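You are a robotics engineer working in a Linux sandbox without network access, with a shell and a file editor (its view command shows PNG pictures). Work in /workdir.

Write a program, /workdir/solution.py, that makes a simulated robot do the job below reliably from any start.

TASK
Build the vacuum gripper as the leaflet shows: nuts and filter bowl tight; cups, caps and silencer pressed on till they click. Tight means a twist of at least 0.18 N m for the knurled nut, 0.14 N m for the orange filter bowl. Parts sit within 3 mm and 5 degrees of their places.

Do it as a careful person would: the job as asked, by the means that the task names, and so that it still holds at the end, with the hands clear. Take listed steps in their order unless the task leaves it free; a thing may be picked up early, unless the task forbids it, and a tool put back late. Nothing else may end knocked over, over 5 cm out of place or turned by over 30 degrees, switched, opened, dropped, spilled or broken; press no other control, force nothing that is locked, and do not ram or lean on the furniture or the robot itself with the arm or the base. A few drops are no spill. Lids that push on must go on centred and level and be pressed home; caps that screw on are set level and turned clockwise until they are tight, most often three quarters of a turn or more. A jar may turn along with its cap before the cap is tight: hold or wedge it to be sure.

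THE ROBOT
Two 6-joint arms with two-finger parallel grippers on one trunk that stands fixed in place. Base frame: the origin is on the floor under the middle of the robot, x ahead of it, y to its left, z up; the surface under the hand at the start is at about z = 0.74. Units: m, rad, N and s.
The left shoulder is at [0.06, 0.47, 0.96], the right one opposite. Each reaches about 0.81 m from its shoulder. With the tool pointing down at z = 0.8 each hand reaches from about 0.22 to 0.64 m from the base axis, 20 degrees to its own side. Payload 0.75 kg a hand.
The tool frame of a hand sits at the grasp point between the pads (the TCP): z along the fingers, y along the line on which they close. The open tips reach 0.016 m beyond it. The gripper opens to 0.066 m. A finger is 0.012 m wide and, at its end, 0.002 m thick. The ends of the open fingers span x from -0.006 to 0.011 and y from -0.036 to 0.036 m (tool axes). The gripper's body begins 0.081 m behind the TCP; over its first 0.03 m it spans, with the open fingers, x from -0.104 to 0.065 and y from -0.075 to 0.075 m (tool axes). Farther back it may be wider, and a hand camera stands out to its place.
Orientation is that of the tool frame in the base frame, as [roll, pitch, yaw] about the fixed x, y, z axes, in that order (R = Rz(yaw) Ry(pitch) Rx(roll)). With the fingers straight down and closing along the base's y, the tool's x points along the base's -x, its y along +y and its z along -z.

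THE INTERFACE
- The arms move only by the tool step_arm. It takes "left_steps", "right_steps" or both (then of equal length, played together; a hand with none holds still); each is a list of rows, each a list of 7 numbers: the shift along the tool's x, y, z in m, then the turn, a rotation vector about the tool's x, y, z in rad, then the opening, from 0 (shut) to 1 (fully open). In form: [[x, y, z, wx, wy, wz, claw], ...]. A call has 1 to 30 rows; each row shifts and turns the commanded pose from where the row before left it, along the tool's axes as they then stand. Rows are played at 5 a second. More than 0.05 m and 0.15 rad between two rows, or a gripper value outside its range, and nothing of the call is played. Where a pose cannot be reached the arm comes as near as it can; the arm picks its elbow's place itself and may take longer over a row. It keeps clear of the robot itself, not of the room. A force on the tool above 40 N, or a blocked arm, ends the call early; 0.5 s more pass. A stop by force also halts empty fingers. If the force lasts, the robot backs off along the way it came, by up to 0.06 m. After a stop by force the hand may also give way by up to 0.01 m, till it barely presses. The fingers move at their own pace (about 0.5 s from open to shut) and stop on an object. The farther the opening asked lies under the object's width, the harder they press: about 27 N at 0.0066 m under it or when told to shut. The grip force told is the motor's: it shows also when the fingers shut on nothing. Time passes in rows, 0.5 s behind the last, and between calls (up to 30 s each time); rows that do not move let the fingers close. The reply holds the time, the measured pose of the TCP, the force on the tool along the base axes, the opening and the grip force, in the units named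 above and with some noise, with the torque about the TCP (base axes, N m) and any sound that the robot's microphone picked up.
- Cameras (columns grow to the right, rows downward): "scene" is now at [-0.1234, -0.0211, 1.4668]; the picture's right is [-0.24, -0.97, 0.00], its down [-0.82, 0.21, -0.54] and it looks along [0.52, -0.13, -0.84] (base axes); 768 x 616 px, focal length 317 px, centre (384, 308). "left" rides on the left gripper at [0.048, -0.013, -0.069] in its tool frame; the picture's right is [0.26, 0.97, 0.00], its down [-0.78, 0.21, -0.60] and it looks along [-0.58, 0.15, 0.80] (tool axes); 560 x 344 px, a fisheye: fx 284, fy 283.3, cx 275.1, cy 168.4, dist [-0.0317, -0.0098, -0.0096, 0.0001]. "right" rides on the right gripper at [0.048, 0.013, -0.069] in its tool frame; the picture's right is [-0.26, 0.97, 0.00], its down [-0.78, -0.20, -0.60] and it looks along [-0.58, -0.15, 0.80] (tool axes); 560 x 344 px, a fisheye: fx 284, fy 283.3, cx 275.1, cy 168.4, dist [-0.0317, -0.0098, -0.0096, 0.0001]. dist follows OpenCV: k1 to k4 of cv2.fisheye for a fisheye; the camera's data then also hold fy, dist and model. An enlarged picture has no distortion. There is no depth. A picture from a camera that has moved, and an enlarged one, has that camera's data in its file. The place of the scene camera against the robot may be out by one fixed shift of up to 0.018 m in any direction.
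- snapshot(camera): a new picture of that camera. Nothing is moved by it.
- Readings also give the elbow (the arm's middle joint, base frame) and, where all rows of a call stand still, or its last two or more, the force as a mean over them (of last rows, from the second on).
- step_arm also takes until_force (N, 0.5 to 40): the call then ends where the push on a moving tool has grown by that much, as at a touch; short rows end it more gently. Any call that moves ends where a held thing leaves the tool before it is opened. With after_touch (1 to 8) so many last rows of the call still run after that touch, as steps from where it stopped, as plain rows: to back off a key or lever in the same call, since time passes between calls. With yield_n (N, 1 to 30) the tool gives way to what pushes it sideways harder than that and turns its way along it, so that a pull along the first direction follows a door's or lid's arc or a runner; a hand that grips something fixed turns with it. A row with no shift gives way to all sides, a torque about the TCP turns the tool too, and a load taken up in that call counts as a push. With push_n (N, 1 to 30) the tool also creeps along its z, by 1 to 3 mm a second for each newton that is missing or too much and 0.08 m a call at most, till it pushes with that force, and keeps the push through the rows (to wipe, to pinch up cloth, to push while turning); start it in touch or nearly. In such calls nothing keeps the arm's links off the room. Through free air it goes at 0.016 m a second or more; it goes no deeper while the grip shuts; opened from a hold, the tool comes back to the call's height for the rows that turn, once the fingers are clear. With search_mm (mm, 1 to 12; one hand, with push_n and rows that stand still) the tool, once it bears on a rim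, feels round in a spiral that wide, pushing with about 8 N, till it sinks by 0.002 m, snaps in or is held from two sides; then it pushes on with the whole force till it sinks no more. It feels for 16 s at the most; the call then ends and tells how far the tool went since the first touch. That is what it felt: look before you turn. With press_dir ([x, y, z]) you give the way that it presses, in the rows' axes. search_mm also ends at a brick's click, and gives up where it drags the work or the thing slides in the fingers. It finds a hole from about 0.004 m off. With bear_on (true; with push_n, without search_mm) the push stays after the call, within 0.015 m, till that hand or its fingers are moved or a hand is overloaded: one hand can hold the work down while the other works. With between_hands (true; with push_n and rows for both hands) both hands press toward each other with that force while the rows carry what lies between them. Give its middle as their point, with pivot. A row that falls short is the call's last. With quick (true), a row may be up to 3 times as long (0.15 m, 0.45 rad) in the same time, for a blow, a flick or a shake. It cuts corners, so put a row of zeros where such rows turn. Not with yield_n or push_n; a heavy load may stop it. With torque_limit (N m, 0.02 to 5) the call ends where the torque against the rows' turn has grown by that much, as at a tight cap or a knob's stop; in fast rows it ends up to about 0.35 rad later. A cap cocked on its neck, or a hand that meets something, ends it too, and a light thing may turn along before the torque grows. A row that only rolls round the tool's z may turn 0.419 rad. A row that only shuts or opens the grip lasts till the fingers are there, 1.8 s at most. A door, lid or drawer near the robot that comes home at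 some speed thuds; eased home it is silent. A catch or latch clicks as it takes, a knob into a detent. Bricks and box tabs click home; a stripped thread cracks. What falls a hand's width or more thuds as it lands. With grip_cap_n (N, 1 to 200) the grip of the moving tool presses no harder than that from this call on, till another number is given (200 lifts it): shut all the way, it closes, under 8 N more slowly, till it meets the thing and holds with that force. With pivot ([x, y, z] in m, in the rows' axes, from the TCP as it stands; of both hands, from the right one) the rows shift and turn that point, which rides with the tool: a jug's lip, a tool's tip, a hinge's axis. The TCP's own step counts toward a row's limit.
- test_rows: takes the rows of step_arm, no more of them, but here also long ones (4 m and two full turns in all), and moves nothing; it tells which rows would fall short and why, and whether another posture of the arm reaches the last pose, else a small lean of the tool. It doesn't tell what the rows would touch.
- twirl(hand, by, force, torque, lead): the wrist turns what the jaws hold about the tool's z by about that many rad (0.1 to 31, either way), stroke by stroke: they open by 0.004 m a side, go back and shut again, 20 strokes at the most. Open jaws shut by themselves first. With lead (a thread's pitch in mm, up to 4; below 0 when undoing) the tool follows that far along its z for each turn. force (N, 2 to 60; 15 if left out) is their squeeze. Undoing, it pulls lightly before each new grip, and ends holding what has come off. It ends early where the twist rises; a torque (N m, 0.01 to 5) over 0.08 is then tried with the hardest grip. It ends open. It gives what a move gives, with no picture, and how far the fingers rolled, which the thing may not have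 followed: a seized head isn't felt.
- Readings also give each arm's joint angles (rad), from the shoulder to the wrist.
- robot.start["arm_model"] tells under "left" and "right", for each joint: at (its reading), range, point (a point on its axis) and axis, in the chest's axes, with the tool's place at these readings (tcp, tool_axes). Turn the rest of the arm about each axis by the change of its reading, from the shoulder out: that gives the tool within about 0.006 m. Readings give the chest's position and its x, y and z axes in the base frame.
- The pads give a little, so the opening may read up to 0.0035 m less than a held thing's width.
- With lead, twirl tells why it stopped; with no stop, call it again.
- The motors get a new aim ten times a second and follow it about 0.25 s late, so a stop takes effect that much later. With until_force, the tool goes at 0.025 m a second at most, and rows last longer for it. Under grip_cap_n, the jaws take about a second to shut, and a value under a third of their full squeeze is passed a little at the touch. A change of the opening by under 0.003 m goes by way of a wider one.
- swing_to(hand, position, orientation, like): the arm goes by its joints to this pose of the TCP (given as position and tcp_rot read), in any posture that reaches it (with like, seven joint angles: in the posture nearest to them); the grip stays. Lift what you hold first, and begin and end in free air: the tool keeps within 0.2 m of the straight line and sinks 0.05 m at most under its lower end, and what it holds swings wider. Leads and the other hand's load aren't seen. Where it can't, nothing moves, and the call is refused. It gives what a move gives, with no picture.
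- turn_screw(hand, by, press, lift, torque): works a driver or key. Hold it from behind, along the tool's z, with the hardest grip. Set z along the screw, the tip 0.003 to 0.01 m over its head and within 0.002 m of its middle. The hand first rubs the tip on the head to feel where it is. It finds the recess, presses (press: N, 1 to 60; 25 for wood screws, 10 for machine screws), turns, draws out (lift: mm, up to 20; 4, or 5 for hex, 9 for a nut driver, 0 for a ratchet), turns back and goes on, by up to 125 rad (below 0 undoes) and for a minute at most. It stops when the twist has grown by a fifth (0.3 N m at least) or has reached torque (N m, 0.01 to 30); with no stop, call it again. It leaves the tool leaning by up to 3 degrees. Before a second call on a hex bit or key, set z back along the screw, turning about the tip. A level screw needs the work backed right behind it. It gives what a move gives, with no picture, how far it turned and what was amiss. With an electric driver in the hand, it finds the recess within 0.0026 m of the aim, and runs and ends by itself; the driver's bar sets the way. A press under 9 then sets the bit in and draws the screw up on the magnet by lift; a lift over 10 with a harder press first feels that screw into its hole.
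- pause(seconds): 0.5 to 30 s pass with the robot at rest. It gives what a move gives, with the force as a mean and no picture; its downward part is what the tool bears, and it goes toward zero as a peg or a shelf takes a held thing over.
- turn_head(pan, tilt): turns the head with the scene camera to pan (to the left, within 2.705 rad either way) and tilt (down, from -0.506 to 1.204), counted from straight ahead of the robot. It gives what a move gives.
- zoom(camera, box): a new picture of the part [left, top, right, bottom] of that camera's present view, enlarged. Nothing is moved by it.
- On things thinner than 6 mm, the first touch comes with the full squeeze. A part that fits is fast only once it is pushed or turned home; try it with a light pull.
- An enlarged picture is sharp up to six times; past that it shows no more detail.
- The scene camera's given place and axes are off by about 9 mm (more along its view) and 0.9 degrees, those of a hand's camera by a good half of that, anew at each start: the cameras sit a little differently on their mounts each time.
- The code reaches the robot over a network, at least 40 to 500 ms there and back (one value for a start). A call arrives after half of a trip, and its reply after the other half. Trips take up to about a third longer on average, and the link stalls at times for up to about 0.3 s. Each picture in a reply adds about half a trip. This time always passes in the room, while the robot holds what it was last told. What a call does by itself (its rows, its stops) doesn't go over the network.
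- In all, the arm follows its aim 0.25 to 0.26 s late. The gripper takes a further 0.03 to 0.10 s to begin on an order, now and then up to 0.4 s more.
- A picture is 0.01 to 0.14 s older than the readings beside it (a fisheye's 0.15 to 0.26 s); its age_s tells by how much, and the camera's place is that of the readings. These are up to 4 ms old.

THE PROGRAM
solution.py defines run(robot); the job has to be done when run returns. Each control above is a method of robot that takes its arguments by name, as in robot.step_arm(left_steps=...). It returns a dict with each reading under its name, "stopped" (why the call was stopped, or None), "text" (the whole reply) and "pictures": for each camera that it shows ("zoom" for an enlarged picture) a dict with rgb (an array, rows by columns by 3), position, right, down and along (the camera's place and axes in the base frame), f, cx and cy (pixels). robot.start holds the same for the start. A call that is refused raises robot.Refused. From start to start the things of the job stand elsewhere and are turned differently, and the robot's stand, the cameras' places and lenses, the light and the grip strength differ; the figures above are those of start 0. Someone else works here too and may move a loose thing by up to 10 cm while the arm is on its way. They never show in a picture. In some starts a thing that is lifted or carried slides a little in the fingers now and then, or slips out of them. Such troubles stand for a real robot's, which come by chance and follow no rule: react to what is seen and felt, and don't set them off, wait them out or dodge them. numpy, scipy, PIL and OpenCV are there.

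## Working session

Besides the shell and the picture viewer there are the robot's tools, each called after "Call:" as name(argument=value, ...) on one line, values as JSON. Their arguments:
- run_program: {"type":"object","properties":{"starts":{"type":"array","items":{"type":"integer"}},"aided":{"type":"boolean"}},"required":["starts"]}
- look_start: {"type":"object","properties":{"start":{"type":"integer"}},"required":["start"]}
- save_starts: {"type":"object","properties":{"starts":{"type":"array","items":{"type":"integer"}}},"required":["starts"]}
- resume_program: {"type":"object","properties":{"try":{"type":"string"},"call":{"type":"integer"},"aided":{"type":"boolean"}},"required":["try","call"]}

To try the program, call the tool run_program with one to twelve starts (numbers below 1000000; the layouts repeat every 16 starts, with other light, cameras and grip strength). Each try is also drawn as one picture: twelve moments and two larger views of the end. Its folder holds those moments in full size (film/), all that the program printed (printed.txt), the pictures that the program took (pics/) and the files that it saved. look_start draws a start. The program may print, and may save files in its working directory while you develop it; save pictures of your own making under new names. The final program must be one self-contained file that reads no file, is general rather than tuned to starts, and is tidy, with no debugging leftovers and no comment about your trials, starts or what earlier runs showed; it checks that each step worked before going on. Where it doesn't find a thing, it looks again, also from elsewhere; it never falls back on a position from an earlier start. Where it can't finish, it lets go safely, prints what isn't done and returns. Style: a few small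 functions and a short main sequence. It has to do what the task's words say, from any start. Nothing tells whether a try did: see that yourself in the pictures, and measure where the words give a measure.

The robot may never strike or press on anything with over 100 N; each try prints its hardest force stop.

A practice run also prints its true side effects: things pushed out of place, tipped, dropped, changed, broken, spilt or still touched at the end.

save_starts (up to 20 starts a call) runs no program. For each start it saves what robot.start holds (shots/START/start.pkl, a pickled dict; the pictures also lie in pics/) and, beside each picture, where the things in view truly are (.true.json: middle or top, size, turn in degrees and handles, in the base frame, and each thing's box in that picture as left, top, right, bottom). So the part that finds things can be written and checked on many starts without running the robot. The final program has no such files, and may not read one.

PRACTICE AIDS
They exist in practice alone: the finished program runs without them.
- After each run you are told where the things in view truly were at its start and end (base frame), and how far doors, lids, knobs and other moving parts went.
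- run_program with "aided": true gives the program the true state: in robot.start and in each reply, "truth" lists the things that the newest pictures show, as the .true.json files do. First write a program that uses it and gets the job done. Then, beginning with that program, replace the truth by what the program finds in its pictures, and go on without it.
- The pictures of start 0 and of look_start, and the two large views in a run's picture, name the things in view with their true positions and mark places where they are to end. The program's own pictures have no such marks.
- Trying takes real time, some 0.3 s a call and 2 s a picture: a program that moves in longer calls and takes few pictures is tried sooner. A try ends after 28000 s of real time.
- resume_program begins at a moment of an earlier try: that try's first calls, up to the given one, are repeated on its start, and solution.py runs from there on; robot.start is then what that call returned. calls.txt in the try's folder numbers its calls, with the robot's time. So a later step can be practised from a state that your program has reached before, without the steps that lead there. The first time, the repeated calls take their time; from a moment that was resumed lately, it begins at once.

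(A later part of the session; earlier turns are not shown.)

```bash
cd /workdir; cat dev/bench.py dev/survey.py dev/plan.py
```

```text
from arm import *

# ---------------------------------------------------------------- what is on the bench

TURNS = np.arange(0, 2 * np.pi, np.pi / 24)
CELL = 0.004
MAP = np.arange(0.15, 0.95, CELL), np.arange(-0.8, 0.8, CELL)
TIGHT_SPOT = 20


class Part:
    """A part at its pose; `slack` is how far it has yet to be screwed down, and `fast` that it needs no more turning."""

    def __init__(self, kind, pose):
        self.kind, self.pose, self.slack, self.fast = kind, pose, kind.thread, not kind.twist

    @property
    def middle(self):
        return apply(self.pose, self.kind.solid.middle)

    def post(self):
        """The upright cylinder that holds the part: x, y, radius, top."""
        solid, cos = self.kind.solid, abs(self.pose[2, 2])
        sin = np.sqrt(max(0, 1 - cos ** 2))
        return [*self.middle[:2], min(solid.reach, solid.radius + sin * solid.high / 2),
                self.middle[2] + cos * solid.high / 2 + sin * solid.radius]


def resting(kind, tilt, heading, spot):
    """The pose of a part that rests at this tilt with its middle over the spot."""
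    R = about(2, heading) @ about(1, tilt)
    r, z = kind.solid.profile.T
    return frame(R, spot - R @ kind.solid.middle * [1, 1, 0] - UP * (z * np.cos(tilt) - r * np.sin(tilt)).min())


class Bench:
    """The plate, the parts and the room between them. `eye` is the pose of the scene camera, `misses` are places where a
    part was sought in vain, `tried` is the pose last chosen for a hand, and `snags` are such poses that led to trouble."""

    def __init__(self, robot):
        self.robot, self.arms = robot, [Arm(robot, side) for side in ("left", "right")]
        self.plate = self.eye = self.overview = self.clearance = None
        self.loose, self.fitted, self.misses, self.snags, self.tried = [], [], [], [], np.eye(4)

    def empty_seats(self, kind):
        taken = [part.pose[:3, 3] for part in self.fitted if part.kind is kind]
        return [self.plate @ frame(None, p) for p in kind.seats if all(distance(apply(self.plate, p), q) > 0.02 for q in taken)]

    def lacks(self, kind):
        return len(self.empty_seats(kind)) > sum(part.kind is kind for part in self.loose)

    def enter(self, part, clicked=False):
        """Count the part as fitted if it is down on a seat of its kind, else as loose."""
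        kind, play = part.kind, 0.002 + 0.08 * part.kind.rim
        for seat in self.empty_seats(kind):
            *aside, height = part.pose[:3, 3] - seat[:3, 3]
            down = clicked if kind.clicks else -play < height < kind.thread + play
            if down and np.hypot(*aside) < 0.003 + 0.005 * clicked and part.pose[2, 2] > 0.99 - 0.02 * clicked:
                part.pose = seat
                return self.fitted.append(part)
        self.loose.append(part)

    def solids(self, but=None):
        """The shapes on the plate, each with its place in the plate's frame."""
        return FITTINGS + [(part.kind.solid, (inv(self.plate) @ part.pose)[:3, 3]) for part in self.fitted if part is not but]

    def in_sight(self, eye, free, but=None):
        """A test for points in a camera's axes: whether they are `free` and nothing on the plate hides them."""
        T, tall = inv(self.plate) @ eye, [(solid, p) for solid, p in self.solids(but) if solid.high > MM]
        return lambda P: free(P) & ~np.any([solid.hides(apply(T, P) - p, T[:3, 3] - p) for solid, p in tall], axis=0)

    def off_mat(self, P):
        return (np.abs(apply(inv(self.plate), P)[..., :2] - MAT_MIDDLE) - MAT_HALF).max(-1)

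    def off_plate(self, P):
        """How far each point is from the plate and from the blocks that hold its corners."""
        beyond = np.abs(apply(inv(self.plate), P)[..., :2]) - PLATE_HALF
        return beyond.max(-1) - np.where(beyond.min(-1) > -0.036, 0.01, 0.003)

    def floor(self, P):
        return np.where(self.off_plate(P) < 0, PLATE_TOP, np.where(self.off_mat(P) < 0.002, MAT_TOP, TABLE_TOP))

    def off_clutter(self, P):
        """How far each point is from the big things that stand behind and beside the mat."""
        i, j = (np.clip(np.round((P[..., k] - axis[0]) / CELL).astype(int), 0, len(axis) - 1) for k, axis in enumerate(MAP))
        return self.clearance[i, j]

    def posts(self, but=None):
        """Everything that stands up, as upright cylinders: x, y, radius, top."""
        posts = [[*apply(self.plate, p)[:2], solid.radius, PLATE_TOP + solid.high] for solid, p in FITTINGS if solid.high > MM]
        posts += [[*apply(self.plate, [x, y, 0])[:2], radius, MAT_TOP + high] for x, y, radius, high in PEGS]
        return np.array(posts + [part.post() for part in self.loose + self.fitted if part is not but])

    def room(self, hands, points, margins, but=None):
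        """For each pose of the hand, by how much its points keep more than their margins from everything."""
        P = points @ hands[:, :3, :3].transpose(0, 2, 1) + hands[:, None, :3, 3]
        room = np.minimum(0.02, (self.off_clutter(P) + 0.1 * (P[..., 2] - TABLE_TOP) - margins).min(1, initial=1))
        n, p = np.nonzero(P[..., 2] < 0.84)
        P, margins = P[n, p], margins[p]
        np.minimum.at(room, n, P[:, 2] - self.floor(P) - margins)
        for x, y, radius, top in self.posts(but):
            near = np.nonzero(np.abs(P[:, 1] - y) < radius + 0.03)[0]
            beside = np.hypot(P[near, 0] - x, P[near, 1] - y) - radius - 0.002
            np.minimum.at(room, n[near], np.maximum(beside, P[near, 2] - top) - margins[near])
        return room

    def cost(self, arm, hands, width, but=None):
        """How unhandy each pose is: over TIGHT_SPOT where the arm or the hand only just manage, infinite beyond that."""
        flat = hands.reshape(-1, 4, 4)
        strain = np.maximum(arm.strain(flat), arm.strain(shifted(flat, 0.035 * UP)))
        able, cost = (strain < 1.25) & (flat[:, 2, 2] < -0.42), np.full(len(flat), np.inf)
        able[able] = arm.under_deck(flat[able]) == 0
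        room = self.room(flat[able], *hand_points(width, np.sign(arm.mount[1, 3])), but)
        tight = (strain[able] > 1) | (flat[able, 2, 2] > -0.5) | (room < 0)
        cost[able] = np.where(room > -0.003, strain[able] ** 2 + 2 * np.exp(-room.clip(-1, 1) / 0.003) + TIGHT_SPOT * tight, np.inf)
        for snag in self.snags:
            cost += 3 * (distance(flat[:, :3, 3], snag[:3, 3]) < 0.03) * (likeness(flat, snag) > 2.7)
        return cost.reshape(hands.shape[:-2])
from bench import *

# ---------------------------------------------------------------- finding the parts


def ahead(P):
    return P[:, 2] > 0


def mosaic(robot, overview, corners, scale=5):
    """The scene camera's view of these points, pieced together from enlarged pictures."""
    size = np.array(overview.rgb.shape[1::-1])
    uv = np.clip(overview.project(corners), 0, size - 1)
    low, high, tile = uv.min(0), uv.max(0), size / scale
    view = copy.copy(overview)
    view.f, view.c, view.smooth = scale * overview.f, scale * (overview.c - low), {}
    view.rgb = np.zeros((*(scale * (high - low))[::-1].astype(int), 3), np.float32)
    for corner in grid(*(np.linspace(a, max(a, b - t), int((b - a) / (t - 2)) + 1) for a, b, t in zip(low, high, tile))):
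        part = View(robot.zoom(camera="scene", box=np.r_[corner, corner + tile].tolist())["pictures"]["zoom"])
        samples = grid(*(np.arange(4, n - 4, 8.0) for n in size))
        gain = overview.colours(overview.project(part.rays(samples))).mean(0) / part.colours(samples).mean(0)
        k = view.f / part.f
        cv2.warpAffine(np.float32(part.rgb * gain), np.column_stack([np.diag(k), view.c - k * part.c]), view.rgb.shape[1::-1],
                       view.rgb, borderMode=cv2.BORDER_TRANSPARENT)
    return view


def hues(rgb):
    r, g, b = np.moveaxis(np.log(rgb + 4.0), -1, 0)
    return np.stack([r - g, b - g, g - np.log(MAT_COLOUR[1] + 4)], -1)


def map_clutter(bench):
    """For each cell of the table, how far it is from anything big that stands behind or beside the mat."""
    cells = grid(*MAP, [0]).reshape(len(MAP[0]), -1, 3)
    seen, off_mat = hues(top_view(bench.overview, bench.eye, TABLE_TOP, *MAP)), bench.off_mat(cells)
    table = np.median(seen[(off_mat > 0.015) & (off_mat < 0.04)], axis=0)
    other = np.linalg.norm((seen - table) / [0.08, 0.08, 0.22], axis=2) > 1
    big = np.uint8(other & (off_mat > 0.015) & (cells[..., 0] > bench.plate[0, 3] - 0.18))
    for operation, size in ((cv2.MORPH_CLOSE, 3), (cv2.MORPH_CLOSE, 11), (cv2.MORPH_OPEN, 17)):
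        big = cv2.morphologyEx(big, operation, np.ones((size, size)))
    return cv2.distanceTransform(1 - big, cv2.DIST_L2, 5) * CELL


def oddness(bench, part):
    """How unusual it is for a loose part to lie like this: tipped over, off the mat, or not on what is under it."""
    cos, floor = part.pose[2, 2], bench.floor(part.middle)
    lowest = part.pose[2, 3] + (part.kind.solid.profile @ [-np.sqrt(max(0, 1 - cos ** 2)), cos]).min()
    propped = 0.3 < abs(cos) < 0.995 and floor != TABLE_TOP and part.kind is not CUP
    return (0.08 * sum([cos < 0.995, cos < -0.3, propped]) + 0.15 * sum([floor == PLATE_TOP, abs(lowest - floor) > 0.004])
            + 0.03 * (floor == TABLE_TOP) + 8 * max(0, bench.off_mat(part.middle)) ** 2)


def fit_part(view, eye, kind, pose, span, free):
    """The part as it fits the picture best, sought up to `span` aside of this pose, and the share of its edges found."""
    to_eye = inv(eye)
    offsets = steps(span, max(0.0006, span / 12, 1.5 * distance(pose[:3, 3], eye[:3, 3]) / view.f[0]))
    moves = shifts_in(to_eye[:3, :3], offsets, offsets, [0])
    doubt = doubt_in(to_eye[:3, :3], [0.003, 0.003, 0.0015], [0.01 if abs(pose[2, 2]) > 0.995 else 0.12] * 3)
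    seen, share, _ = seek_shape(view, kind.solid.edges, to_eye @ pose, moves, doubt, free)
    pose = eye @ seen
    if kind.either_way and pose[:3, 2] @ [0.3, 0, 1] < 0:
        pose = pose @ frame(about(0, np.pi), 2 * kind.solid.middle)
    return Part(kind, pose), share


def fit_on_seat(view, eye, kind, seat, free):
    """The part as it fits the picture best at any height over the seat, and the share of its edges found."""
    to_eye = inv(eye)
    moves = shifts_in(to_eye[:3, :3], [0], [0], steps(0.002, 0.0005))
    doubt = doubt_in(to_eye[:3, :3], [0.0004, 0.0004, 0.0015], [0.01] * 3)
    fits = [seek_shape(view, kind.solid.edges, to_eye @ shifted(seat, height * UP), moves, doubt, free)
            for height in np.arange(0, kind.rim + 0.002, 0.004)]
    seen, share, _ = max(fits, key=lambda fit: fit[1])
    return Part(kind, eye @ seen), share


def ways_to_lie(bench, kind, start, ray, tilts):
    """The poses in which a part that is seen from `start` along the ray may rest on the plate, the mat or the table."""
    poses = []
    for floor, tilt in grid([PLATE_TOP, MAT_TOP, TABLE_TOP], [tilt for tilt in tilts if tilt < 2 or not kind.either_way]):
        spot = start + ray * (Part(kind, resting(kind, tilt, 0, floor * UP)).middle[2] - start[2]) / ray[2]
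        if floor in bench.floor(spot + grid([-0.008, 0.008], [-0.008, 0.008], [0])):
            poses += [resting(kind, tilt, heading, np.r_[spot[:2], floor]) for heading in (TURNS[::3] if tilt % np.pi else [0])]
    return poses


def make_out(bench, view, eye, kind, ray, span, sure, free, guesses=()):
    """The part on this ray and the share of its edges found; short of the share `sure`, tilted poses are tried too."""
    def merit(fit):
        edges = kind.solid.edges((inv(fit[0].pose) @ eye)[:3, 3], MM)[0]
        return np.sqrt(len(edges)) * (fit[1] - 0.2 - oddness(bench, fit[0]))

    fits = [fit_part(view, eye, kind, pose, span, free) for pose in guesses]
    for tilts in ([0, np.pi], [0.38, 0.84, 1.48, 2.5]):
        fits += [fit_part(view, eye, kind, pose, span, free) for pose in ways_to_lie(bench, kind, eye[:3, 3], ray, tilts)]
        part, share = max(fits, key=merit, default=(None, 0.0))
        if share > sure:
            break
    return part, share


def covered(view, T, P):
    """The pixels within the outline of these points of the frame T."""
    outline = cv2.convexHull(np.int32(view.project(apply(T, P))))
    return cv2.fillConvexPoly(np.zeros(view.rgb.shape[:2], np.uint8), outline, 1) > 0


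def standing_out(bench, view, eye, free, scale):
    """The picture's hues, and how much each pixel differs from the ground about it and is none of the bench's own."""
    T, sheet = inv(eye) @ bench.plate, grid(steps(1, 0.25), steps(1, 0.25), [1])
    mat = apply(T, grid(steps(0.36, 0.02), MAT_MIDDLE[1] + steps(0.12, 0.02), [MAT_TOP - PLATE_TOP]))
    mat = view.project(mat[view.holds(view.project(mat)) & free(mat)])
    rgb = cv2.GaussianBlur(view.rgb, (0, 0), 1) * np.float32(MAT_COLOUR / np.median(view.colours(mat), axis=0))
    top = covered(view, T, sheet * [*PLATE_HALF, 0])
    nest = covered(view, T, np.vstack([sheet * [*PLATE_HALF + 0.011, z] for z in (-0.018, -0.004)]))
    ground = np.where(nest[..., None], MAT_COLOUR, rgb)
    ground = cv2.medianBlur(np.uint8(np.clip(ground / 2, 0, 255)), 2 * int(0.04 * scale) + 1) * 2.0
    ground[top] = np.median(rgb[top], axis=0) if top.any() else 0
    seen = hues(rgb)
    odd = np.clip(np.linalg.norm((seen - hues(ground)) / [0.1, 0.1, 0.12], axis=2) - 0.6, 0, 1)
    posts = [(solid.radius, p, solid.high) for solid, p in bench.solids()]
    posts += [(radius, [x, y, MAT_TOP - PLATE_TOP], high) for x, y, radius, high in PEGS]
    for radius, p, high in posts:
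        odd[covered(view, T, np.vstack([p + about(2, TURNS) @ [radius, 0, z] for z in (0, high)]))] = 0
    odd[(nest & ~top | covered(view, T, LABEL)) & (np.abs(seen[..., :2]).max(2) < 0.13)] = 0
    return seen, odd


def spots(kind, seen, odd, scale):
    """The middles of the patches that are like this kind in colour and size, the clearest first, and how clear each is."""
    beyond = np.maximum(kind.colour[:, 0] - seen, seen - kind.colour[:, 1]) / [0.08, 0.08, 0.15]
    like = cv2.resize(np.float32(odd * np.clip(1 - beyond.max(2), 0, 1)), None, fx=0.5, fy=0.5, interpolation=cv2.INTER_AREA)
    size = 0.2 * kind.solid.reach * scale
    peaks = cv2.GaussianBlur(like, (0, 0), size) - 1.5 * cv2.GaussianBlur(like, (0, 0), 3 * size)
    v, u = np.nonzero((peaks == cv2.dilate(peaks, np.ones((4 * int(size) + 1,) * 2))) & (peaks > 0.1))
    return sorted(zip(peaks[v, u], 2 * np.column_stack([u, v]) + 0.5), key=lambda spot: -spot[0])


def candidates(bench, view, eye, kind, patches, free, scale):
    """Possible parts of this kind, each with its merit: on a seat that should be empty, or lying about."""
    found, seats = [], bench.empty_seats(kind)
    for seat in seats:
        column = view.project(apply(inv(eye) @ seat, kind.solid.middle + np.outer(np.linspace(0, kind.rim, 9), UP)))
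        if any(distance(column, uv).min() < 15 + 8 * MM * scale for _, uv in patches):
            fits = [fit_on_seat(view, eye, kind, seat, bench.in_sight(eye, free))]
            for heading in TURNS[::6] if fits[0][1] < 0.75 else []:
                cocked = fits[0][0].pose @ frame(about(2, heading) @ about(1, 0.25))
                fits.append(fit_part(view, eye, kind, cocked, 0.004, bench.in_sight(eye, free)))
            part, share = max(fits, key=lambda fit: fit[1] + 0.15 * (fit is fits[0]))
            found.append((1.5 * share, part))
            part.dbg = ('seat', [round(float(f[1]), 2) for f in fits])  # dev
    for contrast, uv in patches[:len(seats) + 8]:
        if sum(merit > 1.15 for merit, _ in found) >= len(seats):
            break
        ray = eye[:3, :3] @ view.rays(uv)
        if free(view.rays(uv)[None] * 0.3)[0] and bench.off_clutter(eye[:3, 3] + ray * (0.755 - eye[2, 3]) / ray[2]) > 0:
            part, share = make_out(bench, view, eye, kind, ray, 0.5 * kind.solid.reach, 0.68, free)
            if share:
                missed = sum(distance(part.middle, miss) < 0.015 for miss in bench.misses)
                found.append((contrast + share - oddness(bench, part) - 0.2 * missed, part))
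                part.dbg = (round(float(contrast), 2), round(float(share), 2))  # dev
    return found


def find_parts(bench, view, eye, free):
    """Enter the parts that are still lacking and that the picture shows."""
    scale = view.f[0] * -eye[2, 2] / (eye[2, 3] - MAT_TOP)
    seen, odd = standing_out(bench, view, eye, free, scale)
    found = [one for kind in filter(bench.lacks, KINDS) for one in candidates(bench, view, eye, kind, spots(kind, seen, odd, scale), free, scale)]
    bench.dbg = found  # dev
    for merit, part in sorted(found, key=lambda one: -one[0]):
        apart = (distance(part.middle, other.middle) > 0.7 * (part.kind.solid.reach + other.kind.solid.reach) for other in bench.loose)
        if merit > 0.7 and bench.lacks(part.kind) and all(apart):
            bench.enter(part)
from survey import *

# ---------------------------------------------------------------- choosing holds

LEANS = steps(2.4, 0.1)
JAW_ROOM, TURNING_ROOM = 0.014, 0.018


def hold_costs(bench, arm, part, leans=LEANS, jaw_room=JAW_ROOM):
    """The hand's poses round the part, by the lean of the fingers to its axis and their turn about it, and their costs."""
    R, width = tool_axes(TURNS, np.array(leans)[:, None]), part.kind.width + jaw_room
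    hands = part.pose @ frame(R, UP * part.kind.hold - PAD * R[..., 2])
    tips = np.einsum("...ij,pj->...pi", hands[..., :3, :], grid([-0.005, 0.005], [-width / 2, width / 2], [0.0163], [1]))
    lift = np.clip((bench.floor(tips) + 0.0015 - tips[..., 2]).max(-1), 0, 0.004)
    hands[..., 2, 3] += lift
    return hands, bench.cost(arm, hands, width, part) + 2 * (1 + hands[..., 2, 2]) + 6 * hands[..., 2, 1] ** 2 + 300 * lift


def lean_costs(bench, part, jaw_room=JAW_ROOM):
    """For each arm and lean, the cost of the handiest hold on the part."""
    return np.array([hold_costs(bench, arm, part, LEANS, jaw_room)[1].min(1) for arm in bench.arms])


def best_hold(bench, arm, part, lean, near=None):
    hands, cost = hold_costs(bench, arm, part, [lean])
    if near is not None:
        cost = cost + 3 - likeness(hands, near)
    if not np.isfinite(cost.min()):
        raise Trouble(f"there is no hold on the {part.kind.name}")
    bench.tried = hands[0, cost.argmin()]
    return bench.tried


def free_spots(bench, kind):
    """Clear places on the mat: one handy for both arms, and one for each."""
    places = apply(bench.plate, grid(steps(0.36, 0.01), MAT_MIDDLE[1] + steps(0.12, 0.01), [MAT_TOP - PLATE_TOP]))
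    posts = bench.posts()
    clear = np.minimum((distance(places[:, None, :2], posts[:, :2]) - posts[:, 2]).min(1), bench.off_plate(places))
    crowded = 8 * np.maximum(0, 0.055 + kind.solid.radius - clear)
    left, right = (distance(places[:, :2], arm.shoulder[:2]) for arm in bench.arms)
    return [places[(crowded + off).argmin()] for off in (np.maximum(left, right), abs(left - 0.46), abs(right - 0.46))]


def next_move(bench, parts, goals):
    """Of the handiest way to bring one of the parts to one of the goals, the first move: part, arm, lean and where to."""
    kind, poses = parts[0].kind, list(goals)
    here = np.array([lean_costs(bench, part) for part in parts])
    costs = [lean_costs(bench, Part(kind, goal), 0.008) for goal in goals]
    for tilt, headings, good_enough in ((0, [], 5), (0, [0], TIGHT_SPOT), (np.pi / 2, TURNS[::4], np.inf)):
        stops = [resting(kind, tilt, heading, spot) for spot in free_spots(bench, kind) for heading in headings]
        poses, costs = poses + stops, costs + [lean_costs(bench, Part(kind, stop)) for stop in stops]
        onward = np.where(np.arange(len(poses)) < len(goals), 0, np.inf)
        between = (np.array(costs)[:, None] + costs).min((2, 3)) + 3
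        for _ in range(3):
            onward = np.minimum(onward, (between + onward).min(1))
        total = here[:, None] + costs + onward[:, None, None]
        if total.min() < good_enough:
            part, place, arm, lean = np.unravel_index(total.argmin(), total.shape)
            bench.last_cost = total.min()  # dev
            return parts[part], bench.arms[arm], LEANS[lean], poses[place]
    raise Trouble(f"neither hand can bring the {kind.name} to its place")


def hand_for(bench, arm, pose, near=None):
    """The handiest pose of the hand that puts its load at this pose, turned any way about its own axis."""
    hands = pose @ frame(about(2, np.arange(0, 2 * np.pi, 0.03))) @ inv(arm.held)
    cost = bench.cost(arm, hands, arm.load.kind.width + 0.008) + 6 * hands[:, 2, 1] ** 2
    if near is not None:
        cost += 100 * (3 - likeness(hands, near))
    if not np.isfinite(cost.min()):
        raise Trouble(f"the {arm.load.kind.name} sits badly in the hand")
    bench.tried = hands[cost.argmin()]
    return bench.tried


def turning_arc(bench, part):
    """The arm, and the poses of its hand, for the handiest clockwise stroke round a part on its thread."""
    options = []
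    for arm in bench.arms:
        hands, cost = hold_costs(bench, arm, part, steps(1.0, 0.1), TURNING_ROOM)
        for length in range(4, 26, 2):
            arcs = (np.arange(len(TURNS))[:, None] - np.arange(length)) % len(TURNS)
            total = cost[:, arcs].mean(2) + 16 / length
            lean, start = np.unravel_index(total.argmin(), total.shape)
            options.append((total.min(), arm, hands[lean, arcs[start]]))
    total, arm, arc = min(options, key=lambda option: option[0])
    if not np.isfinite(total):
        raise Trouble(f"neither hand can turn the {part.kind.name}")
    bench.tried = arc[len(arc) // 2]
    return arm, arc


def viewpoint(bench, arm, p, turn, tilt, roll, away):
    """A pose of the hand, as near these angles as is handy, from which its camera sees p just beyond the fingertips."""
    angles = grid(turn + steps(0.4, 0.2), tilt + steps(0.4, 0.1), [roll])
    R = tool_axes(np.arctan2(*(p - arm.shoulder)[1::-1]) + angles[:, 0], angles[:, 1], roll)
    hands = frame(R, p - R @ apply(arm.mount, away * unit([0, -0.24, 1])))
    cost = bench.cost(arm, shifted(hands, -0.03 * UP), WIDE_OPEN) + 10 * ((angles - [turn, tilt, roll]) ** 2).sum(1)
    return hands[cost.argmin()] if cost.min() < TIGHT_SPOT else None
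```

```bash
cd /workdir; cat dev/look.py; for s in 2 6 8; do echo == $s; grep -E "FIRM|height by count|seat view|screw" runs/024_start$s/log.txt | cut -c1-200 | grep -v FIRM; done
```

```text
from plan import *

def log(*a): pass  # dev
def show(*a): pass  # dev
def truth(*a): return ''  # dev
def traced(arm): return ''  # dev
def checkpoint(*a): pass  # dev
def keep(*a): pass  # dev
# ---------------------------------------------------------------- looking

PLATE_VIEWS = [(0, 0.4, 0, 0.24), (0.6, 0.5, 0.5, 0.21), (-0.6, 0.5, -0.5, 0.21), (0, 0.2, 1.5, 0.19), (0, 0.2, -1.5, 0.19),
               (0, 0.7, 0, 0.2)]


def give_way_to(bench, arm):
    for other in bench.arms:
        if other is not arm:
            other.park()


def find_fingers(arm):
    """Find how the camera sits on the hand."""
    for roll in (0, 0.8, -0.8, 1.6):
        arm.swing(arm.parking @ frame(about(2, roll)))
        arm.grip(0.04)
        mount, share = fit_fingers(arm.zoom((275, 172), 330), arm.width, arm.mount)
        log('fingers', share, mount[:3, 3] * 1000)  # dev
        if share > 0.7:
            arm.mount, arm.opening = mount, WIDE_OPEN
            return arm.park()
    raise Trouble(f"the {arm.side} camera does not show its fingers")


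def find_bench(bench):
    """Find the plate, which sets the bench's frame, and the big things round the mat."""
    for pan, tilt in ((0, 0.9), (0.2, 0.8), (-0.2, 1.0), (0, 0.7)):
        bench.robot.turn_head(pan=pan, tilt=tilt)
        bench.overview = View(bench.robot.snapshot(camera="scene")["pictures"]["scene"])
        guess = find_plate(bench.overview)
        middle, half = bench.overview.project(guess[:3, 3]), np.array(bench.overview.rgb.shape[1::-1]) / 12
        view = View(bench.robot.zoom(camera="scene", box=np.r_[middle - half, middle + half].tolist())["pictures"]["zoom"])
        seen, share, _ = seek_plate(view, guess, FITTINGS, 0.015, 0.025)
        log('plate', share, (view.T @ seen)[:3, 3])  # dev
        if share > 0.6:
            plate = view.T @ seen
            bench.plate = frame(about(2, np.arctan2(plate[1, 0], plate[0, 0])), [*plate[:2, 3], PLATE_TOP])
            bench.eye = bench.plate @ inv(seen)
            bench.clearance = map_clutter(bench)
            return
    raise Trouble("the plate is not to be seen")


def look_at_plate(bench, arm, off=0.0):
    """Take a picture, and learn from the plate in it where the hand is; the guess may be `off` by this angle."""
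    view, guess, solids = arm.snapshot(), inv(arm.eye) @ bench.plate, bench.solids()
    seen, share, doubt = fit_edges(view, lambda eye: plate_edges(eye, 0.0012, solids), guess, [6, 5, 4, 3, 2, 1.5, 1, 1],
                                   [0.005] * 3 + [0.03] * 3, arm.sees_past_load)
    if off or share < 0.5:
        seen, share, doubt = seek_plate(view, guess, solids, max(off, 0.03), max(off, 0.03) / 5, arm.sees_past_load)
    x = gap(arm.hand, bench.plate @ inv(seen) @ inv(arm.mount)); log('  plate view', round(share, 2), x[:3] * 1000, np.degrees(x[3:]))  # dev
    show(view, 'plate', plate_edges(inv(seen)[:3, 3], 0.002, solids)[0], seen, guess)  # dev
    if share > 0.5:
        arm.learn(bench.plate, seen, 3 * doubt)
    return view, share > 0.5


def calibrate(bench):
    """Let each arm learn where its fingers really are, by looking at the plate from several sides."""
    near, far = sorted(bench.arms, key=lambda arm: distance(arm.shoulder, bench.plate[:3, 3]))
    for arm in (near, far):
        arm.errors[:3], arm.front, views = near.errors[:3], bench.plate[0, 3] + 0.05, 0
        for wish in 2 * PLATE_VIEWS:
            hand = viewpoint(bench, arm, bench.plate[:3, 3], *wish)
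            if hand is not None and views < 6:
                arm.travel(hand)
                views += look_at_plate(bench, arm, 0.05 if views else 0.15)[1]
        log('cal', views, arm.errors * 1000)  # dev
        arm.park()
        if views < 3:
            raise Trouble(f"the {arm.side} camera does not show the plate")


def follow_plate(bench, view):
    """Keep the bench's frame on the plate, should the scene camera show that the mat has slid."""
    to_eye, offsets = inv(bench.eye), steps(0.012, 0.001)
    seen, share, _ = seek_shape(view, lambda eye, step: plate_edges(eye, step, bench.solids()), to_eye @ bench.plate,
                                shifts_in(to_eye[:3, :3], offsets, offsets, [0]),
                                doubt_in(to_eye[:3, :3], [0.003, 0.003, 1e-4], [1e-3, 1e-3, 0.01]), ahead)
    slide = bench.plate @ inv(bench.eye @ seen)
    log('  plate slid', round(share, 2), gap(bench.plate, bench.eye @ seen) * 1000)  # dev
    if share > 0.4 and distance(apply(slide, bench.plate[:3, 3]), bench.plate[:3, 3]) > 0.001:
        bench.eye = slide @ bench.eye
        for arm in bench.arms:
            arm.errors[:6] = gap(MIDDLE, slide @ arm.foot(arm.errors) @ MIDDLE)


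def take_stock(bench):
    """See what is fitted and what lies about: with the scene camera, and with the hands for what that does not show."""
    view = mosaic(bench.robot, bench.overview, apply(inv(bench.eye) @ bench.plate, grid([-0.52, 0.52], [-0.25, 0.26], [-0.02])))
    follow_plate(bench, view)
    keep(bench, view)  # dev
    for part in list(bench.fitted):
        on_top = max((other for other in bench.fitted if distance(other.pose[:2, 3], part.pose[:2, 3]) < 0.01),
                     key=lambda other: KINDS.index(other.kind))
        share = fit_on_seat(view, bench.eye, part.kind, part.pose, bench.in_sight(bench.eye, ahead, part))[1]
        log('  fitted', part.kind.name, part is on_top, round(share, 2))  # dev
        if part is on_top and share < 0.22:
            bench.fitted.remove(part)
    bench.loose = []
    find_parts(bench, view, bench.eye, ahead)
    show(view, 'stock', np.vstack([np.zeros((1, 3))] + [apply(p.pose, p.kind.solid.edges((inv(p.pose) @ bench.eye)[:3, 3], MM)[0]) for p in bench.loose + bench.fitted]), inv(bench.eye), inv(bench.eye))  # dev
    log('stock', len(bench.fitted), len(bench.loose), [(p.kind.name, getattr(p, 'dbg', 0), round(p.pose[2, 2], 2)) for p in bench.loose if p.pose[2, 2] < .99 or getattr(p, 'dbg', [0])[0] == 'seat' or sum(getattr(p, 'dbg', [0])) < 1.1])  # dev
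    for x in (0.0, -0.25, 0.25, -0.1, 0.1, -0.4, 0.4):
        place = apply(bench.plate, [x, 0, 0])
        arm = min(bench.arms, key=lambda arm: distance(arm.shoulder, place))
        hand = viewpoint(bench, arm, place, 0, 0.1, 0, 0.22)
        if hand is not None and any(map(bench.lacks, KINDS)):
            give_way_to(bench, arm)
            arm.travel(hand)
            find_parts(bench, arm.snapshot(), arm.eye, arm.sees)
            log('  sweep', x, len(bench.loose))  # dev


def look_at_part(bench, arm, part):
    """Find the part near where it should be, however it lies."""
    view = arm.close_up(part.middle, part.kind.solid.reach + 0.016)
    seen, share = make_out(bench, view, arm.eye, part.kind, unit(part.middle - arm.eye[:3, 3]), 0.012, 0.7,
                           bench.in_sight(arm.eye, arm.sees), [part.pose])
    log('  part view', round(share, 2), (seen.middle - part.middle) * 1000, part.pose[:3, 2], seen.pose[:3, 2], truth(bench, seen))  # dev
    show(view, 'part', part.kind.solid.edges((inv(seen.pose) @ arm.eye)[:3, 3], MM)[0], inv(arm.eye) @ seen.pose, inv(arm.eye) @ seen.pose)  # dev
    if share < 0.45:
        bench.misses.append(part.middle)
        raise Trouble(f"the {part.kind.name} is not where it was")
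    part.pose = seen.pose


def look_at_seat(bench, arm, kind, seat):
    """The part as it sits over its seat."""
    look_at_plate(bench, arm)
    view = arm.close_up(apply(seat, kind.solid.middle + UP * kind.rim / 2), kind.solid.reach + kind.rim / 2 + 0.005)
    others = copy.copy(bench)
    others.fitted = [part for part in bench.fitted if part.pose is not seat]
    part, share = fit_on_seat(view, arm.eye, kind, seat, others.in_sight(arm.eye, arm.sees))
    log('  seat view', round(share, 2), (part.pose[:3, 3] - seat[:3, 3]) * 1000, truth(bench, part))  # dev
    show(view, 'seat', kind.solid.edges((inv(part.pose) @ arm.eye)[:3, 3], MM)[0], inv(arm.eye) @ part.pose, inv(arm.eye) @ seat)  # dev
    if share < 0.4:
        raise Trouble(f"the {kind.name} is not on its seat")
    return part


def has_slid(arm, view):
    """Whether the edges of the part in the hand have moved since it was last found there."""
    T = inv(arm.mount) @ arm.held
    P, D = arm.load.kind.solid.edges(inv(T)[:3, 3], MM)
    P, D = apply(T, P), D @ T[:3, :3].T
    uv, normals = edge_normals(view, P[arm.sees(P)], D[arm.sees(P)])
    (then, sure_then), (now, sure_now) = (nearest_edges(v, uv, normals, 2.5) for v in (arm.last_view, view))
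    log('  moved', round(np.average(abs(now - then) > 1, weights=sure_then * sure_now + 1e-6), 2))  # dev
    return np.average(abs(now - then) > 1, weights=sure_then * sure_now + 1e-6) > 0.4


def look_at_load(arm, view):
    """Find how the part sits between the fingers; a shift or a turn is believed only if it fits clearly better."""
    if not arm.holds(arm.load.kind):
        raise Trouble(f"the {arm.load.kind.name} is not in the hand")
    if arm.last_view is not None and not has_slid(arm, view):
        return
    guess, pads, merits, fits = inv(arm.mount) @ arm.held, inv(arm.mount) @ frame(None, UP * PAD), [], []
    wobble = 0.05 if arm.load.kind is CUP else 0.003
    for shift, turn, odds in ((0, 0, 0), (0.009, 0, 0.15), (0.009, 0.3, 0.25)):
        slips = grid(steps(shift * 2 / 3, 0.00075), steps(shift, 0.00075), steps(turn, 0.075))
        moves = pads @ frame(about(1, slips[:, 2]), slips[:, [0, 0, 1]] * [1, 0, 1]) @ inv(pads)
        doubt = doubt_in(pads[:3, :3], [7e-4 + shift / 7, 3e-4, 6e-4 + shift / 7], [wobble, wobble + turn / 30, 0.003],
                         pads[:3, 3] - guess[:3, 3])
        seen, share, _ = seek_shape(view, arm.load.kind.solid.edges, guess, moves, doubt, arm.sees)
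        merits.append(share - odds)
        fits.append(arm.mount @ seen)
    x = gap(arm.held, fits[np.argmax(merits)]); log('  load view', np.array(merits), x[:3] * 1000, np.degrees(x[3:]))  # dev
    seen = inv(arm.mount) @ fits[np.argmax(merits)]; show(view, 'load', arm.load.kind.solid.edges(inv(seen)[:3, 3], MM)[0], seen, guess)  # dev
    arm.held, arm.last_view = fits[np.argmax(merits)], view
== 2
  seat view 0.93 [ 0.22 -0.28 -0.59] | true foot [-27.96   0.18   0.  ] err [ 0.24  0.08 -0.39] tilt 0 yaw 158.0
  seat view 0.79 [0.15 0.1  4.34] | true foot [-27.96   0.18   4.5 ] err [-0.15 -0.1   0.04] tilt 0 yaw 29.0
189 348 screw filter bowl right 18 lean 0.3
  seat view 0.72 [-0.01 -0.04  4.59] | true foot [-27.96   0.18   4.5 ] err [-0.07 -0.2   0.29] tilt 0 yaw 29.0
  height by count 0.03
  seat view 0.71 [-0.02 -0.13 -0.16] | true foot [-28.96   1.18   0.5 ] err [ 1.   -1.2  -0.46] tilt 0 yaw 30.0
  seat view 0.72 [0.58 0.3  0.94] | true foot [74.01 39.25  0.  ] err [ 0.69 -0.67  0.94] tilt 0 yaw -130.0
  seat view 1.0 [ 0.47 -0.11  0.18] | true foot [-74.99  39.15   0.  ] err [ 0.13 -0.69  0.18] tilt 0 yaw -67.0
  seat view 0.97 [0.08 0.22 1.06] | true foot [-75.94 -36.85   0.  ] err [ 0.73 -1.07  1.06] tilt 0 yaw -76.0
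  seat view 1.0 [-0.09  0.17 -0.13] | true foot [ 74.06 -36.75   0.  ] err [ 0.75 -1.34 -0.13] tilt 0 yaw 22.0
  seat view 0.83 [0.07 0.02 9.07] | true foot [-75.99  39.15  25.  ] err [ 0.95 -1.07  0.07] tilt 0 yaw 101.0
467 820 screw nut left 10 lean 0.5
  seat view 0.86 [-0.18  0.11  9.23] | true foot [-75.99  39.15  25.  ] err [ 0.87 -1.34  0.23] tilt 0 yaw 101.0
  height by count -0.03
  seat view 0.76 [-0.36  0.14  0.32] | true foot [-75.99  38.15  16.  ] err [ 0.85 -0.53  0.32] tilt 0 yaw 88.0
  seat view 0.84 [ 0.42 -0.17  9.54] | true foot [74.01 38.25 25.  ] err [1.17 0.17 0.54] tilt 0 yaw 52.0
699 1200 screw nut right 24 lean 0.1
  seat view 0.9 [-0.26 -0.08  9.5 ] | true foot [74.01 38.25 25.  ] err [ 1.06 -0.52  0.5 ] tilt 0 yaw 52.0
  height by count -0.06
  seat view 0.88 [-0.01 -0.26  0.45] | true foot [74.01 39.25 16.  ] err [ 1.25 -1.25  0.45] tilt 0 yaw 41.0
  seat view 0.91 [ 0.07 -0.24  9.61] | true foot [-75.94 -36.85  25.  ] err [ 1.19 -1.08  0.61] tilt 0 yaw -12.0
836 1468 screw nut left 18 lean 0.4
  seat view 0.87 [-0.33  0.05  9.27] | true foot [-75.94 -36.85  25.  ] err [ 0.89 -1.49  0.27] tilt 0 yaw -12.0
  height by count -0.09
  seat view 0.82 [-0.46  0.14  0.16] | true foot [-75.94 -36.85  16.  ] err [ 0.79 -1.63  0.16] tilt 0 yaw -22.0
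  seat view 0.95 [-0.16  0.1   9.18] | true foot [ 75.06 -36.75  25.  ] err [-0.14 -1.39  0.18] tilt 0 yaw 139.0
994 1752 screw nut right 24 lean 0.0
  seat view 0.74 [ 0.2  -0.2   9.51] | true foot [ 75.06 -36.75  25.  ] err [ 0.13 -1.04  0.51] tilt 0 yaw 139.0
  height by count -0.22
  seat view 0.89 [-0.12 -0.35  0.98] | true foot [ 75.06 -36.75  16.  ] err [ 0.3  -1.38  0.98] tilt 0 yaw 131.0
== 6
  seat view 0.81 [ 0.04  0.01 -0.34] | true foot [-27.95   0.08   0.  ] err [-0.06 -0.03 -0.14] tilt 0 yaw -48.0
  seat view 0.77 [-0.23  0.33  4.21] | true foot [-27.95   0.08   4.5 ] err [-0.42 -0.3  -0.09] tilt 0 yaw -60.0
137 250 screw filter bowl right 18 lean 0.3
  seat view 0.78 [ 0.14 -0.62  3.84] | true foot [-27.95   0.08   4.5 ] err [ 0.63  0.08 -0.46] tilt 0 yaw -60.0
  height by count -0.0
  seat view 0.81 [-0.11  0.17 -0.08] | true foot [-27.95   0.08   0.5 ] err [-0.22 -0.24 -0.38] tilt 0 yaw -61.0
  seat view 0.91 [-0.04  0.11  0.83] | true foot [-73.97  38.05   0.  ] err [-1.17 -0.12  0.83] tilt 0 yaw -47.0
  seat view 0.97 [0.55 0.   1.76] | true foot [75.03 38.16  0.  ] err [-0.02  0.39  1.76] tilt 0 yaw 55.0
  seat view 0.98 [ 0.18 -0.41  0.41] | true foot [-73.92 -37.95   0.  ] err [-0.64  0.1   0.41] tilt 0 yaw 56.0
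  seat view 0.76 [0.09 0.25 0.24] | true foot [ 75.08 -37.84   0.  ] err [-0.33 -0.06  0.24] tilt 0 yaw -178.0
  seat view 0.9 [ 0.23 -0.2   9.57] | true foot [75.03 38.16 25.  ] err [0.18 0.06 0.57] tilt 0 yaw 48.0
445 747 screw nut right 24 lean 0.1
  seat view 0.84 [ 0.02 -0.17  9.01] | true foot [75.03 38.16 25.  ] err [ 0.15 -0.15  0.01] tilt 0 yaw 48.0
  height by count -0.28
  seat view 0.85 [ 0.16 -0.43  0.34] | true foot [75.03 39.16 16.  ] err [ 0.42 -0.99  0.34] tilt 0 yaw 33.0
  seat view 0.84 [-0.32 -0.02  9.13] | true foot [-74.97  39.05  25.  ] err [ 0.   -1.37  0.13] tilt 0 yaw -153.0
590 1014 screw nut left 12 lean 0.5
  seat view 0.83 [-0.11  0.13  9.51] | true foot [-74.97  39.05  25.  ] err [-0.16 -1.15  0.51] tilt 0 yaw -153.0
  height by count -0.19
  seat view 0.74 [-0.39  0.    0.35] | true foot [-74.97  39.05  16.  ] err [-0.03 -1.45  0.35] tilt 0 yaw -163.0
  seat view 0.79 [-0.16 -0.47  9.64] | true foot [ 75.08 -36.84  25.  ] err [ 0.39 -1.31  0.64] tilt 0 yaw 92.0
786 1340 screw nut right 24 lean 0.0
  seat view 0.9 [-0.   -0.26  9.22] | true foot [ 75.08 -36.84  25.  ] err [ 0.18 -1.16  0.22] tilt 0 yaw 92.0
  height by count -0.12
  seat view 0.83 [-0.15 -0.09  0.81] | true foot [ 74.08 -36.84  16.  ] err [ 1.01 -1.3   0.81] tilt 0 yaw 80.0
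  seat view 0.87 [ 0.03 -0.11  9.52] | true foot [-74.92 -36.95  25.  ] err [ 0.05 -1.03  0.52] tilt 0 yaw 169.0
926 1600 screw nut left 20 lean 0.4
  seat view 0.84 [-0.28 -0.05  9.41] | true foot [-74.92 -36.95  25.  ] err [-0.04 -1.33  0.41] tilt 0 yaw 169.0
  height by count -0.09
  seat view 0.83 [-0.23 -0.03  0.45] | true foot [-74.92 -36.95  16.  ] err [-0.07 -1.3   0.45] tilt 0 yaw 157.0
== 8
  seat view 0.76 [ 0.22  0.33 -0.68] | true foot [-29.   0.   0.] err [ 0.67  0.33 -0.48] tilt 0 yaw 71.0
  seat view 0.65 [-0.04 -0.01  4.28] | true foot [-28.    0.    4.5] err [-0.04  0.01 -0.02] tilt 0 yaw -122.0
146 272 screw filter bowl right 18 lean 0.3
  seat view 0.78 [-0.11 -0.92  3.92] | true foot [-28.    0.    4.5] err [ 0.97 -0.07 -0.38] tilt 0 yaw -122.0
  height by count -0.03
  seat view 0.81 [ 0.34 -0.12 -0.21] | true foot [-29.    0.    0.5] err [ 1.12  0.33 -0.51] tilt 0 yaw -124.0
  seat view 1.0 [ 0.44 -0.11  3.33] | true foot [-75.  39.   0.] err [ 0.11 -0.55  3.33] tilt 0 yaw 165.0
  seat view 0.99 [0.8  0.17 2.37] | true foot [74. 39.  0.] err [ 0.81 -0.18  2.37] tilt 0 yaw -157.0
  seat view 0.86 [ 0.47 -0.42  1.06] | true foot [-75. -37.   0.] err [ 0.44 -0.52  1.06] tilt 0 yaw 61.0
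  seat view 0.99 [ 0.7  -0.1   2.14] | true foot [ 74. -37.   0.] err [ 1.1  -0.27  2.14] tilt 0 yaw 135.0
  seat view 0.81 [ 0.59 -0.19  9.27] | true foot [75. 39. 25.] err [ 0.19 -0.4   0.27] tilt 0 yaw -70.0
417 743 screw nut right 24 lean 0.1
  seat view 0.87 [ 0.11 -0.19  9.18] | true foot [75. 39. 25.] err [ 0.19 -0.9   0.18] tilt 0 yaw -70.0
  height by count -0.16
  seat view 0.85 [-0.04 -0.16  0.68] | true foot [74. 39. 16.] err [ 1.16 -1.05  0.68] tilt 0 yaw -71.0
  seat view 0.88 [-0.05 -0.05  8.83] | true foot [-76.  39.  25.] err [ 1.05 -1.04 -0.17] tilt 0 yaw -176.0
556 1021 screw nut left 10 lean 0.5
  seat view 0.78 [-0.08  0.33  9.28] | true foot [-76.  39.  25.] err [ 0.66 -1.07  0.28] tilt 0 yaw -176.0
  height by count -0.28
  seat view 0.75 [-0.33  0.31  0.1 ] | true foot [-76.  38.  16.] err [ 0.68 -0.36  0.1 ] tilt 0 yaw 175.0
  seat view 0.83 [-0.17 -0.02  9.92] | true foot [ 74. -38.  25.] err [ 1.02 -0.17  0.92] tilt 0 yaw 17.0
779 1401 screw nut right 24 lean 0.0
  seat view 0.86 [-0.43 -0.31 10.17] | true foot [ 74. -38.  25.] err [ 1.31 -0.44  1.17] tilt 0 yaw 17.0
  height by count -0.34
  seat view 0.9 [-0.42 -0.07  0.76] | true foot [ 74. -38.  16.] err [ 1.06 -0.44  0.76] tilt 0 yaw -8.0
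  seat view 0.78 [-0.05 -0.05 10.41] | true foot [-76. -37.  25.] err [ 1.04 -1.05  1.41] tilt 0 yaw -144.0
931 1686 screw nut left 20 lean 0.4
  seat view 0.87 [-0.3   0.09  9.35] | true foot [-76. -37.  25.] err [ 0.9  -1.31  0.35] tilt 0 yaw -144.0
  height by count -0.03
  seat view 0.82 [-0.33 -0.08  0.6 ] | true foot [-76. -37.  16.] err [ 1.07 -1.35  0.6 ] tilt 0 yaw -146.0
```

```bash
cd /workdir; for s in 8 6; do echo == $s; grep -E -B1 "FIRM|height by count" runs/024_start$s/log.txt | cut -c1-220; done; ls runs/024_start8; cat runs/024_start8/printed.txt | tail -30
```

```text
== 8
  stroke 4  32.9 (0.02 -0.3 xy0.5 z1 F20) (0.01 0.1 xy0.6 z1 F10) (0.05 -0.4 xy0.8 z1 F19) (0.13 -0.3 xy0.9 z1 F19) back [-0.4 -0.2 -0.6]
  stroke 4 FIRM 32.9 (0.09 -0.3 xy0.8 z-1 F21) (0.11 -0.5 xy1.1 z-1 F19) (0.16 -0.8 xy1.2 z-1 F18) (0.24 -1.0 xy1.1 z-1 F19) back [0.6 0.9 1. ]
  stroke 1 FIRM 32.9 (0.26 -1.6 xy0.4 z1 F20) back [ 1.2 -0.   0.7]
  stroke 2 FIRM 32.6 (0.21 -1.4 xy0.7 z0 F12) (0.33 -1.8 xy1.1 z0 F20) back [-0.3 -0.7 -1.7]
  height by count -0.03
--
  stroke 4  25.5 (0.06 -0.6 xy0.7 z-1 F11) (0.12 -0.7 xy0.6 z-1 F15) (0.04 -0.4 xy0.6 z-1 F14) (0.04 -0.4 xy0.6 z-1 F15) back [0.3 0.  1.2]
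  stroke 4 FIRM 25.5 (0.07 -0.4 xy0.1 z1 F19) (0.08 -0.6 xy0.2 z1 F18) (0.14 -1.3 xy0.3 z1 F20) (0.29 -2.1 xy0.4 z1 F21) back [ 0.3  0.  -0.2]
  stroke 1 FIRM 25.5 (0.25 -1.3 xy0.1 z-0 F18) back [-0.6 -0.7 -0. ]
  stroke 4 FIRM 25.5 (0.20 -1.4 xy0.3 z0 F20) (0.17 -1.3 xy0.6 z1 F20) (0.11 -0.9 xy0.5 z1 F19) (0.33 -2.1 xy0.8 z1 F19) back [-0.2  0.3 -0.2]
  height by count -0.16
--
  stroke 4  25.5 (0.07 -0.3 xy0.4 z-0 F17) (0.04 -0.1 xy0.5 z-0 F12) (0.02 0.2 xy0.6 z-0 F13) (0.12 -0.5 xy1.0 z-0 F13) back [-1.8 -0.8 -1.2]
  stroke 1 FIRM 25.5 (0.29 -1.3 xy2.1 z-1 F20) back [-3.4 -0.9  0.3]
  stroke 1 FIRM 25.5 (0.28 -1.5 xy2.6 z-0 F24) back [-1.8 -1.4  0.4]
  stroke 1 FIRM 25.5 (0.25 -1.4 xy2.1 z0 F21) back [-0.6 -0.6  0.4]
  height by count -0.28
--
  stroke 4  25.5 (0.06 -1.3 xy0.9 z-0 F2) (0.06 -1.0 xy0.7 z-0 F13) (0.07 -0.9 xy0.8 z-1 F10) (0.26 -1.8 xy1.2 z-0 F6) back [ 0.3 -0.9  0.1]
  stroke 1 FIRM 25.5 (0.32 -1.9 xy1.0 z0 F6) back [ 0.3 -0.8  0.1]
  stroke 1 FIRM 25.5 (0.19 -1.9 xy1.7 z0 F5) back [-0.2  1.1  1.3]
  stroke 1 FIRM 25.5 (0.22 -1.9 xy0.6 z1 F6) back [-0.9 -0.7  0.5]
  height by count -0.34
--
  stroke 4  25.9 (0.15 -1.1 xy0.4 z1 F20) (0.11 -0.7 xy1.0 z1 F18) (0.15 -0.8 xy2.4 z1 F20) (0.26 -1.6 xy2.4 z1 F18) back [ 0.6  0.4 -0.8]
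  stroke 1 FIRM 25.5 (0.39 -2.3 xy0.3 z-1 F17) back [-0.7  0.1 -0.9]
  stroke 1 FIRM 25.5 (0.40 -2.1 xy1.9 z-1 F18) back [-1.5 -1.2  0.8]
  stroke 1 FIRM 25.5 (0.32 -1.8 xy1.6 z1 F19) back [-0.   0.8  0.9]
  height by count -0.03
== 6
  stroke 4  32.4 (0.04 -0.1 xy0.6 z-1 F17) (0.04 -0.7 xy0.6 z-1 F19) (0.06 -0.3 xy0.5 z-1 F17) (0.08 -0.5 xy0.4 z-1 F13) back [-0.7  0.4  0.8]
  stroke 4 FIRM 32.0 (0.08 -0.6 xy1.1 z1 F21) (0.07 -0.6 xy1.2 z1 F22) (0.15 -0.8 xy1.2 z1 F21) (0.24 -1.2 xy0.9 z1 F19) back [-1.   1.4 -0.4]
  stroke 1 FIRM 32.4 (0.29 -1.8 xy0.7 z-1 F21) back [ 2.4 -1.5 -0.5]
  stroke 1 FIRM 32.0 (0.34 -1.8 xy2.8 z-1 F21) back [ 0.2 -0.6 -0.1]
  height by count -0.0
--
  stroke 4  25.4 (0.02 -0.7 xy0.3 z-1 F17) (0.03 -0.2 xy0.6 z-1 F19) (0.07 -0.7 xy0.7 z-1 F17) (-0.01 -0.3 xy0.5 z-0 F15) back [-0.7 -0.6  0.2]
  stroke 3 FIRM 25.4 (0.17 -1.1 xy0.7 z-0 F21) (0.21 -1.4 xy0.6 z0 F22) (0.37 -2.7 xy0.6 z0 F16) back [ 0.3 -0.1 -0.2]
  stroke 3 FIRM 25.7 (0.21 -1.2 xy0.3 z0 F20) (0.08 -0.7 xy1.0 z0 F18) (0.32 -2.2 xy0.5 z0 F17) back [-0.2  0.   1.1]
  stroke 3 FIRM 25.7 (0.17 -1.7 xy0.4 z1 F20) (0.09 -0.6 xy0.4 z1 F15) (0.28 -2.3 xy0.5 z1 F20) back [ 0.1 -0.3  0.2]
  height by count -0.28
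--
  stroke 4  25.4 (0.11 -0.2 xy0.3 z-1 F22) (0.08 -0.7 xy0.5 z-1 F17) (0.11 -0.4 xy0.7 z-1 F16) (0.04 -0.2 xy0.6 z-1 F16) back [-0.6 -0.2  0. ]
  stroke 2 FIRM 25.4 (0.09 -0.3 xy0.8 z0 F19) (0.22 -0.9 xy1.2 z0 F17) back [-2.9 -1.6 -0.4]
  stroke 3 FIRM 25.7 (0.21 -1.2 xy3.8 z-1 F26) (0.19 -0.7 xy3.7 z-1 F25) (0.34 -1.4 xy3.6 z-1 F27) back [ 0.2 -0.5 -0.7]
  stroke 3 FIRM 25.7 (0.19 -1.2 xy1.6 z-0 F18) (0.06 -0.7 xy3.1 z-0 F24) (0.31 -1.0 xy3.7 z-0 F24) back [1.6 0.7 0.1]
  height by count -0.19
--
  stroke 4  25.7 (-0.01 -0.5 xy0.3 z0 F15) (0.11 -0.7 xy0.3 z1 F10) (0.01 -0.4 xy0.3 z1 F16) (0.09 -1.0 xy0.2 z0 F7) back [ 0.  -0.6  0.5]
  stroke 2 FIRM 25.7 (0.13 -1.9 xy0.7 z1 F2) (0.19 -2.3 xy0.7 z1 F6) back [ 0.2 -0.7  1.1]
  stroke 1 FIRM 25.4 (0.33 -2.9 xy0.5 z1 F1) back [0.6 0.3 0.5]
  stroke 1 FIRM 25.4 (0.33 -2.7 xy0.3 z0 F11) back [-0.9 -1.9 -2.3]
  height by count -0.12
--
  stroke 4  25.4 (0.15 -0.4 xy0.2 z-1 F23) (0.09 -0.4 xy0.2 z-1 F20) (0.10 -0.4 xy0.3 z-1 F19) (0.05 -0.3 xy0.4 z-1 F17) back [0.9 0.  0.6]
  stroke 3 FIRM 25.4 (0.16 -0.4 xy0.8 z-0 F22) (0.13 -0.9 xy0.8 z-0 F18) (0.27 -1.5 xy0.4 z-0 F19) back [ 0.4 -1.2 -1.1]
  stroke 1 FIRM 25.4 (0.43 -2.3 xy0.4 z-2 F19) back [ 1.  -0.3 -0.4]
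  stroke 1 FIRM 25.4 (0.48 -2.5 xy0.1 z-1 F19) back [-0.8  0.3 -0.1]
  height by count -0.09
calls.txt
cp
film
film.png
log.txt
ov
pics
printed.txt
solution.py
Looking again, because the fingers met something on their way down.
Looking again, because a pose was out of reach.
Looking again, because a pose was out of reach.
Looking again, because the fingers met something on their way down.
Looking again, because the fingers met something on their way down.
Looking again, because the fingers met something on their way down.
Looking again, because a pose was out of reach.
Looking again, because a pose was out of reach.
Not done: cup not fitted, cup not fitted, cup not fitted.
```

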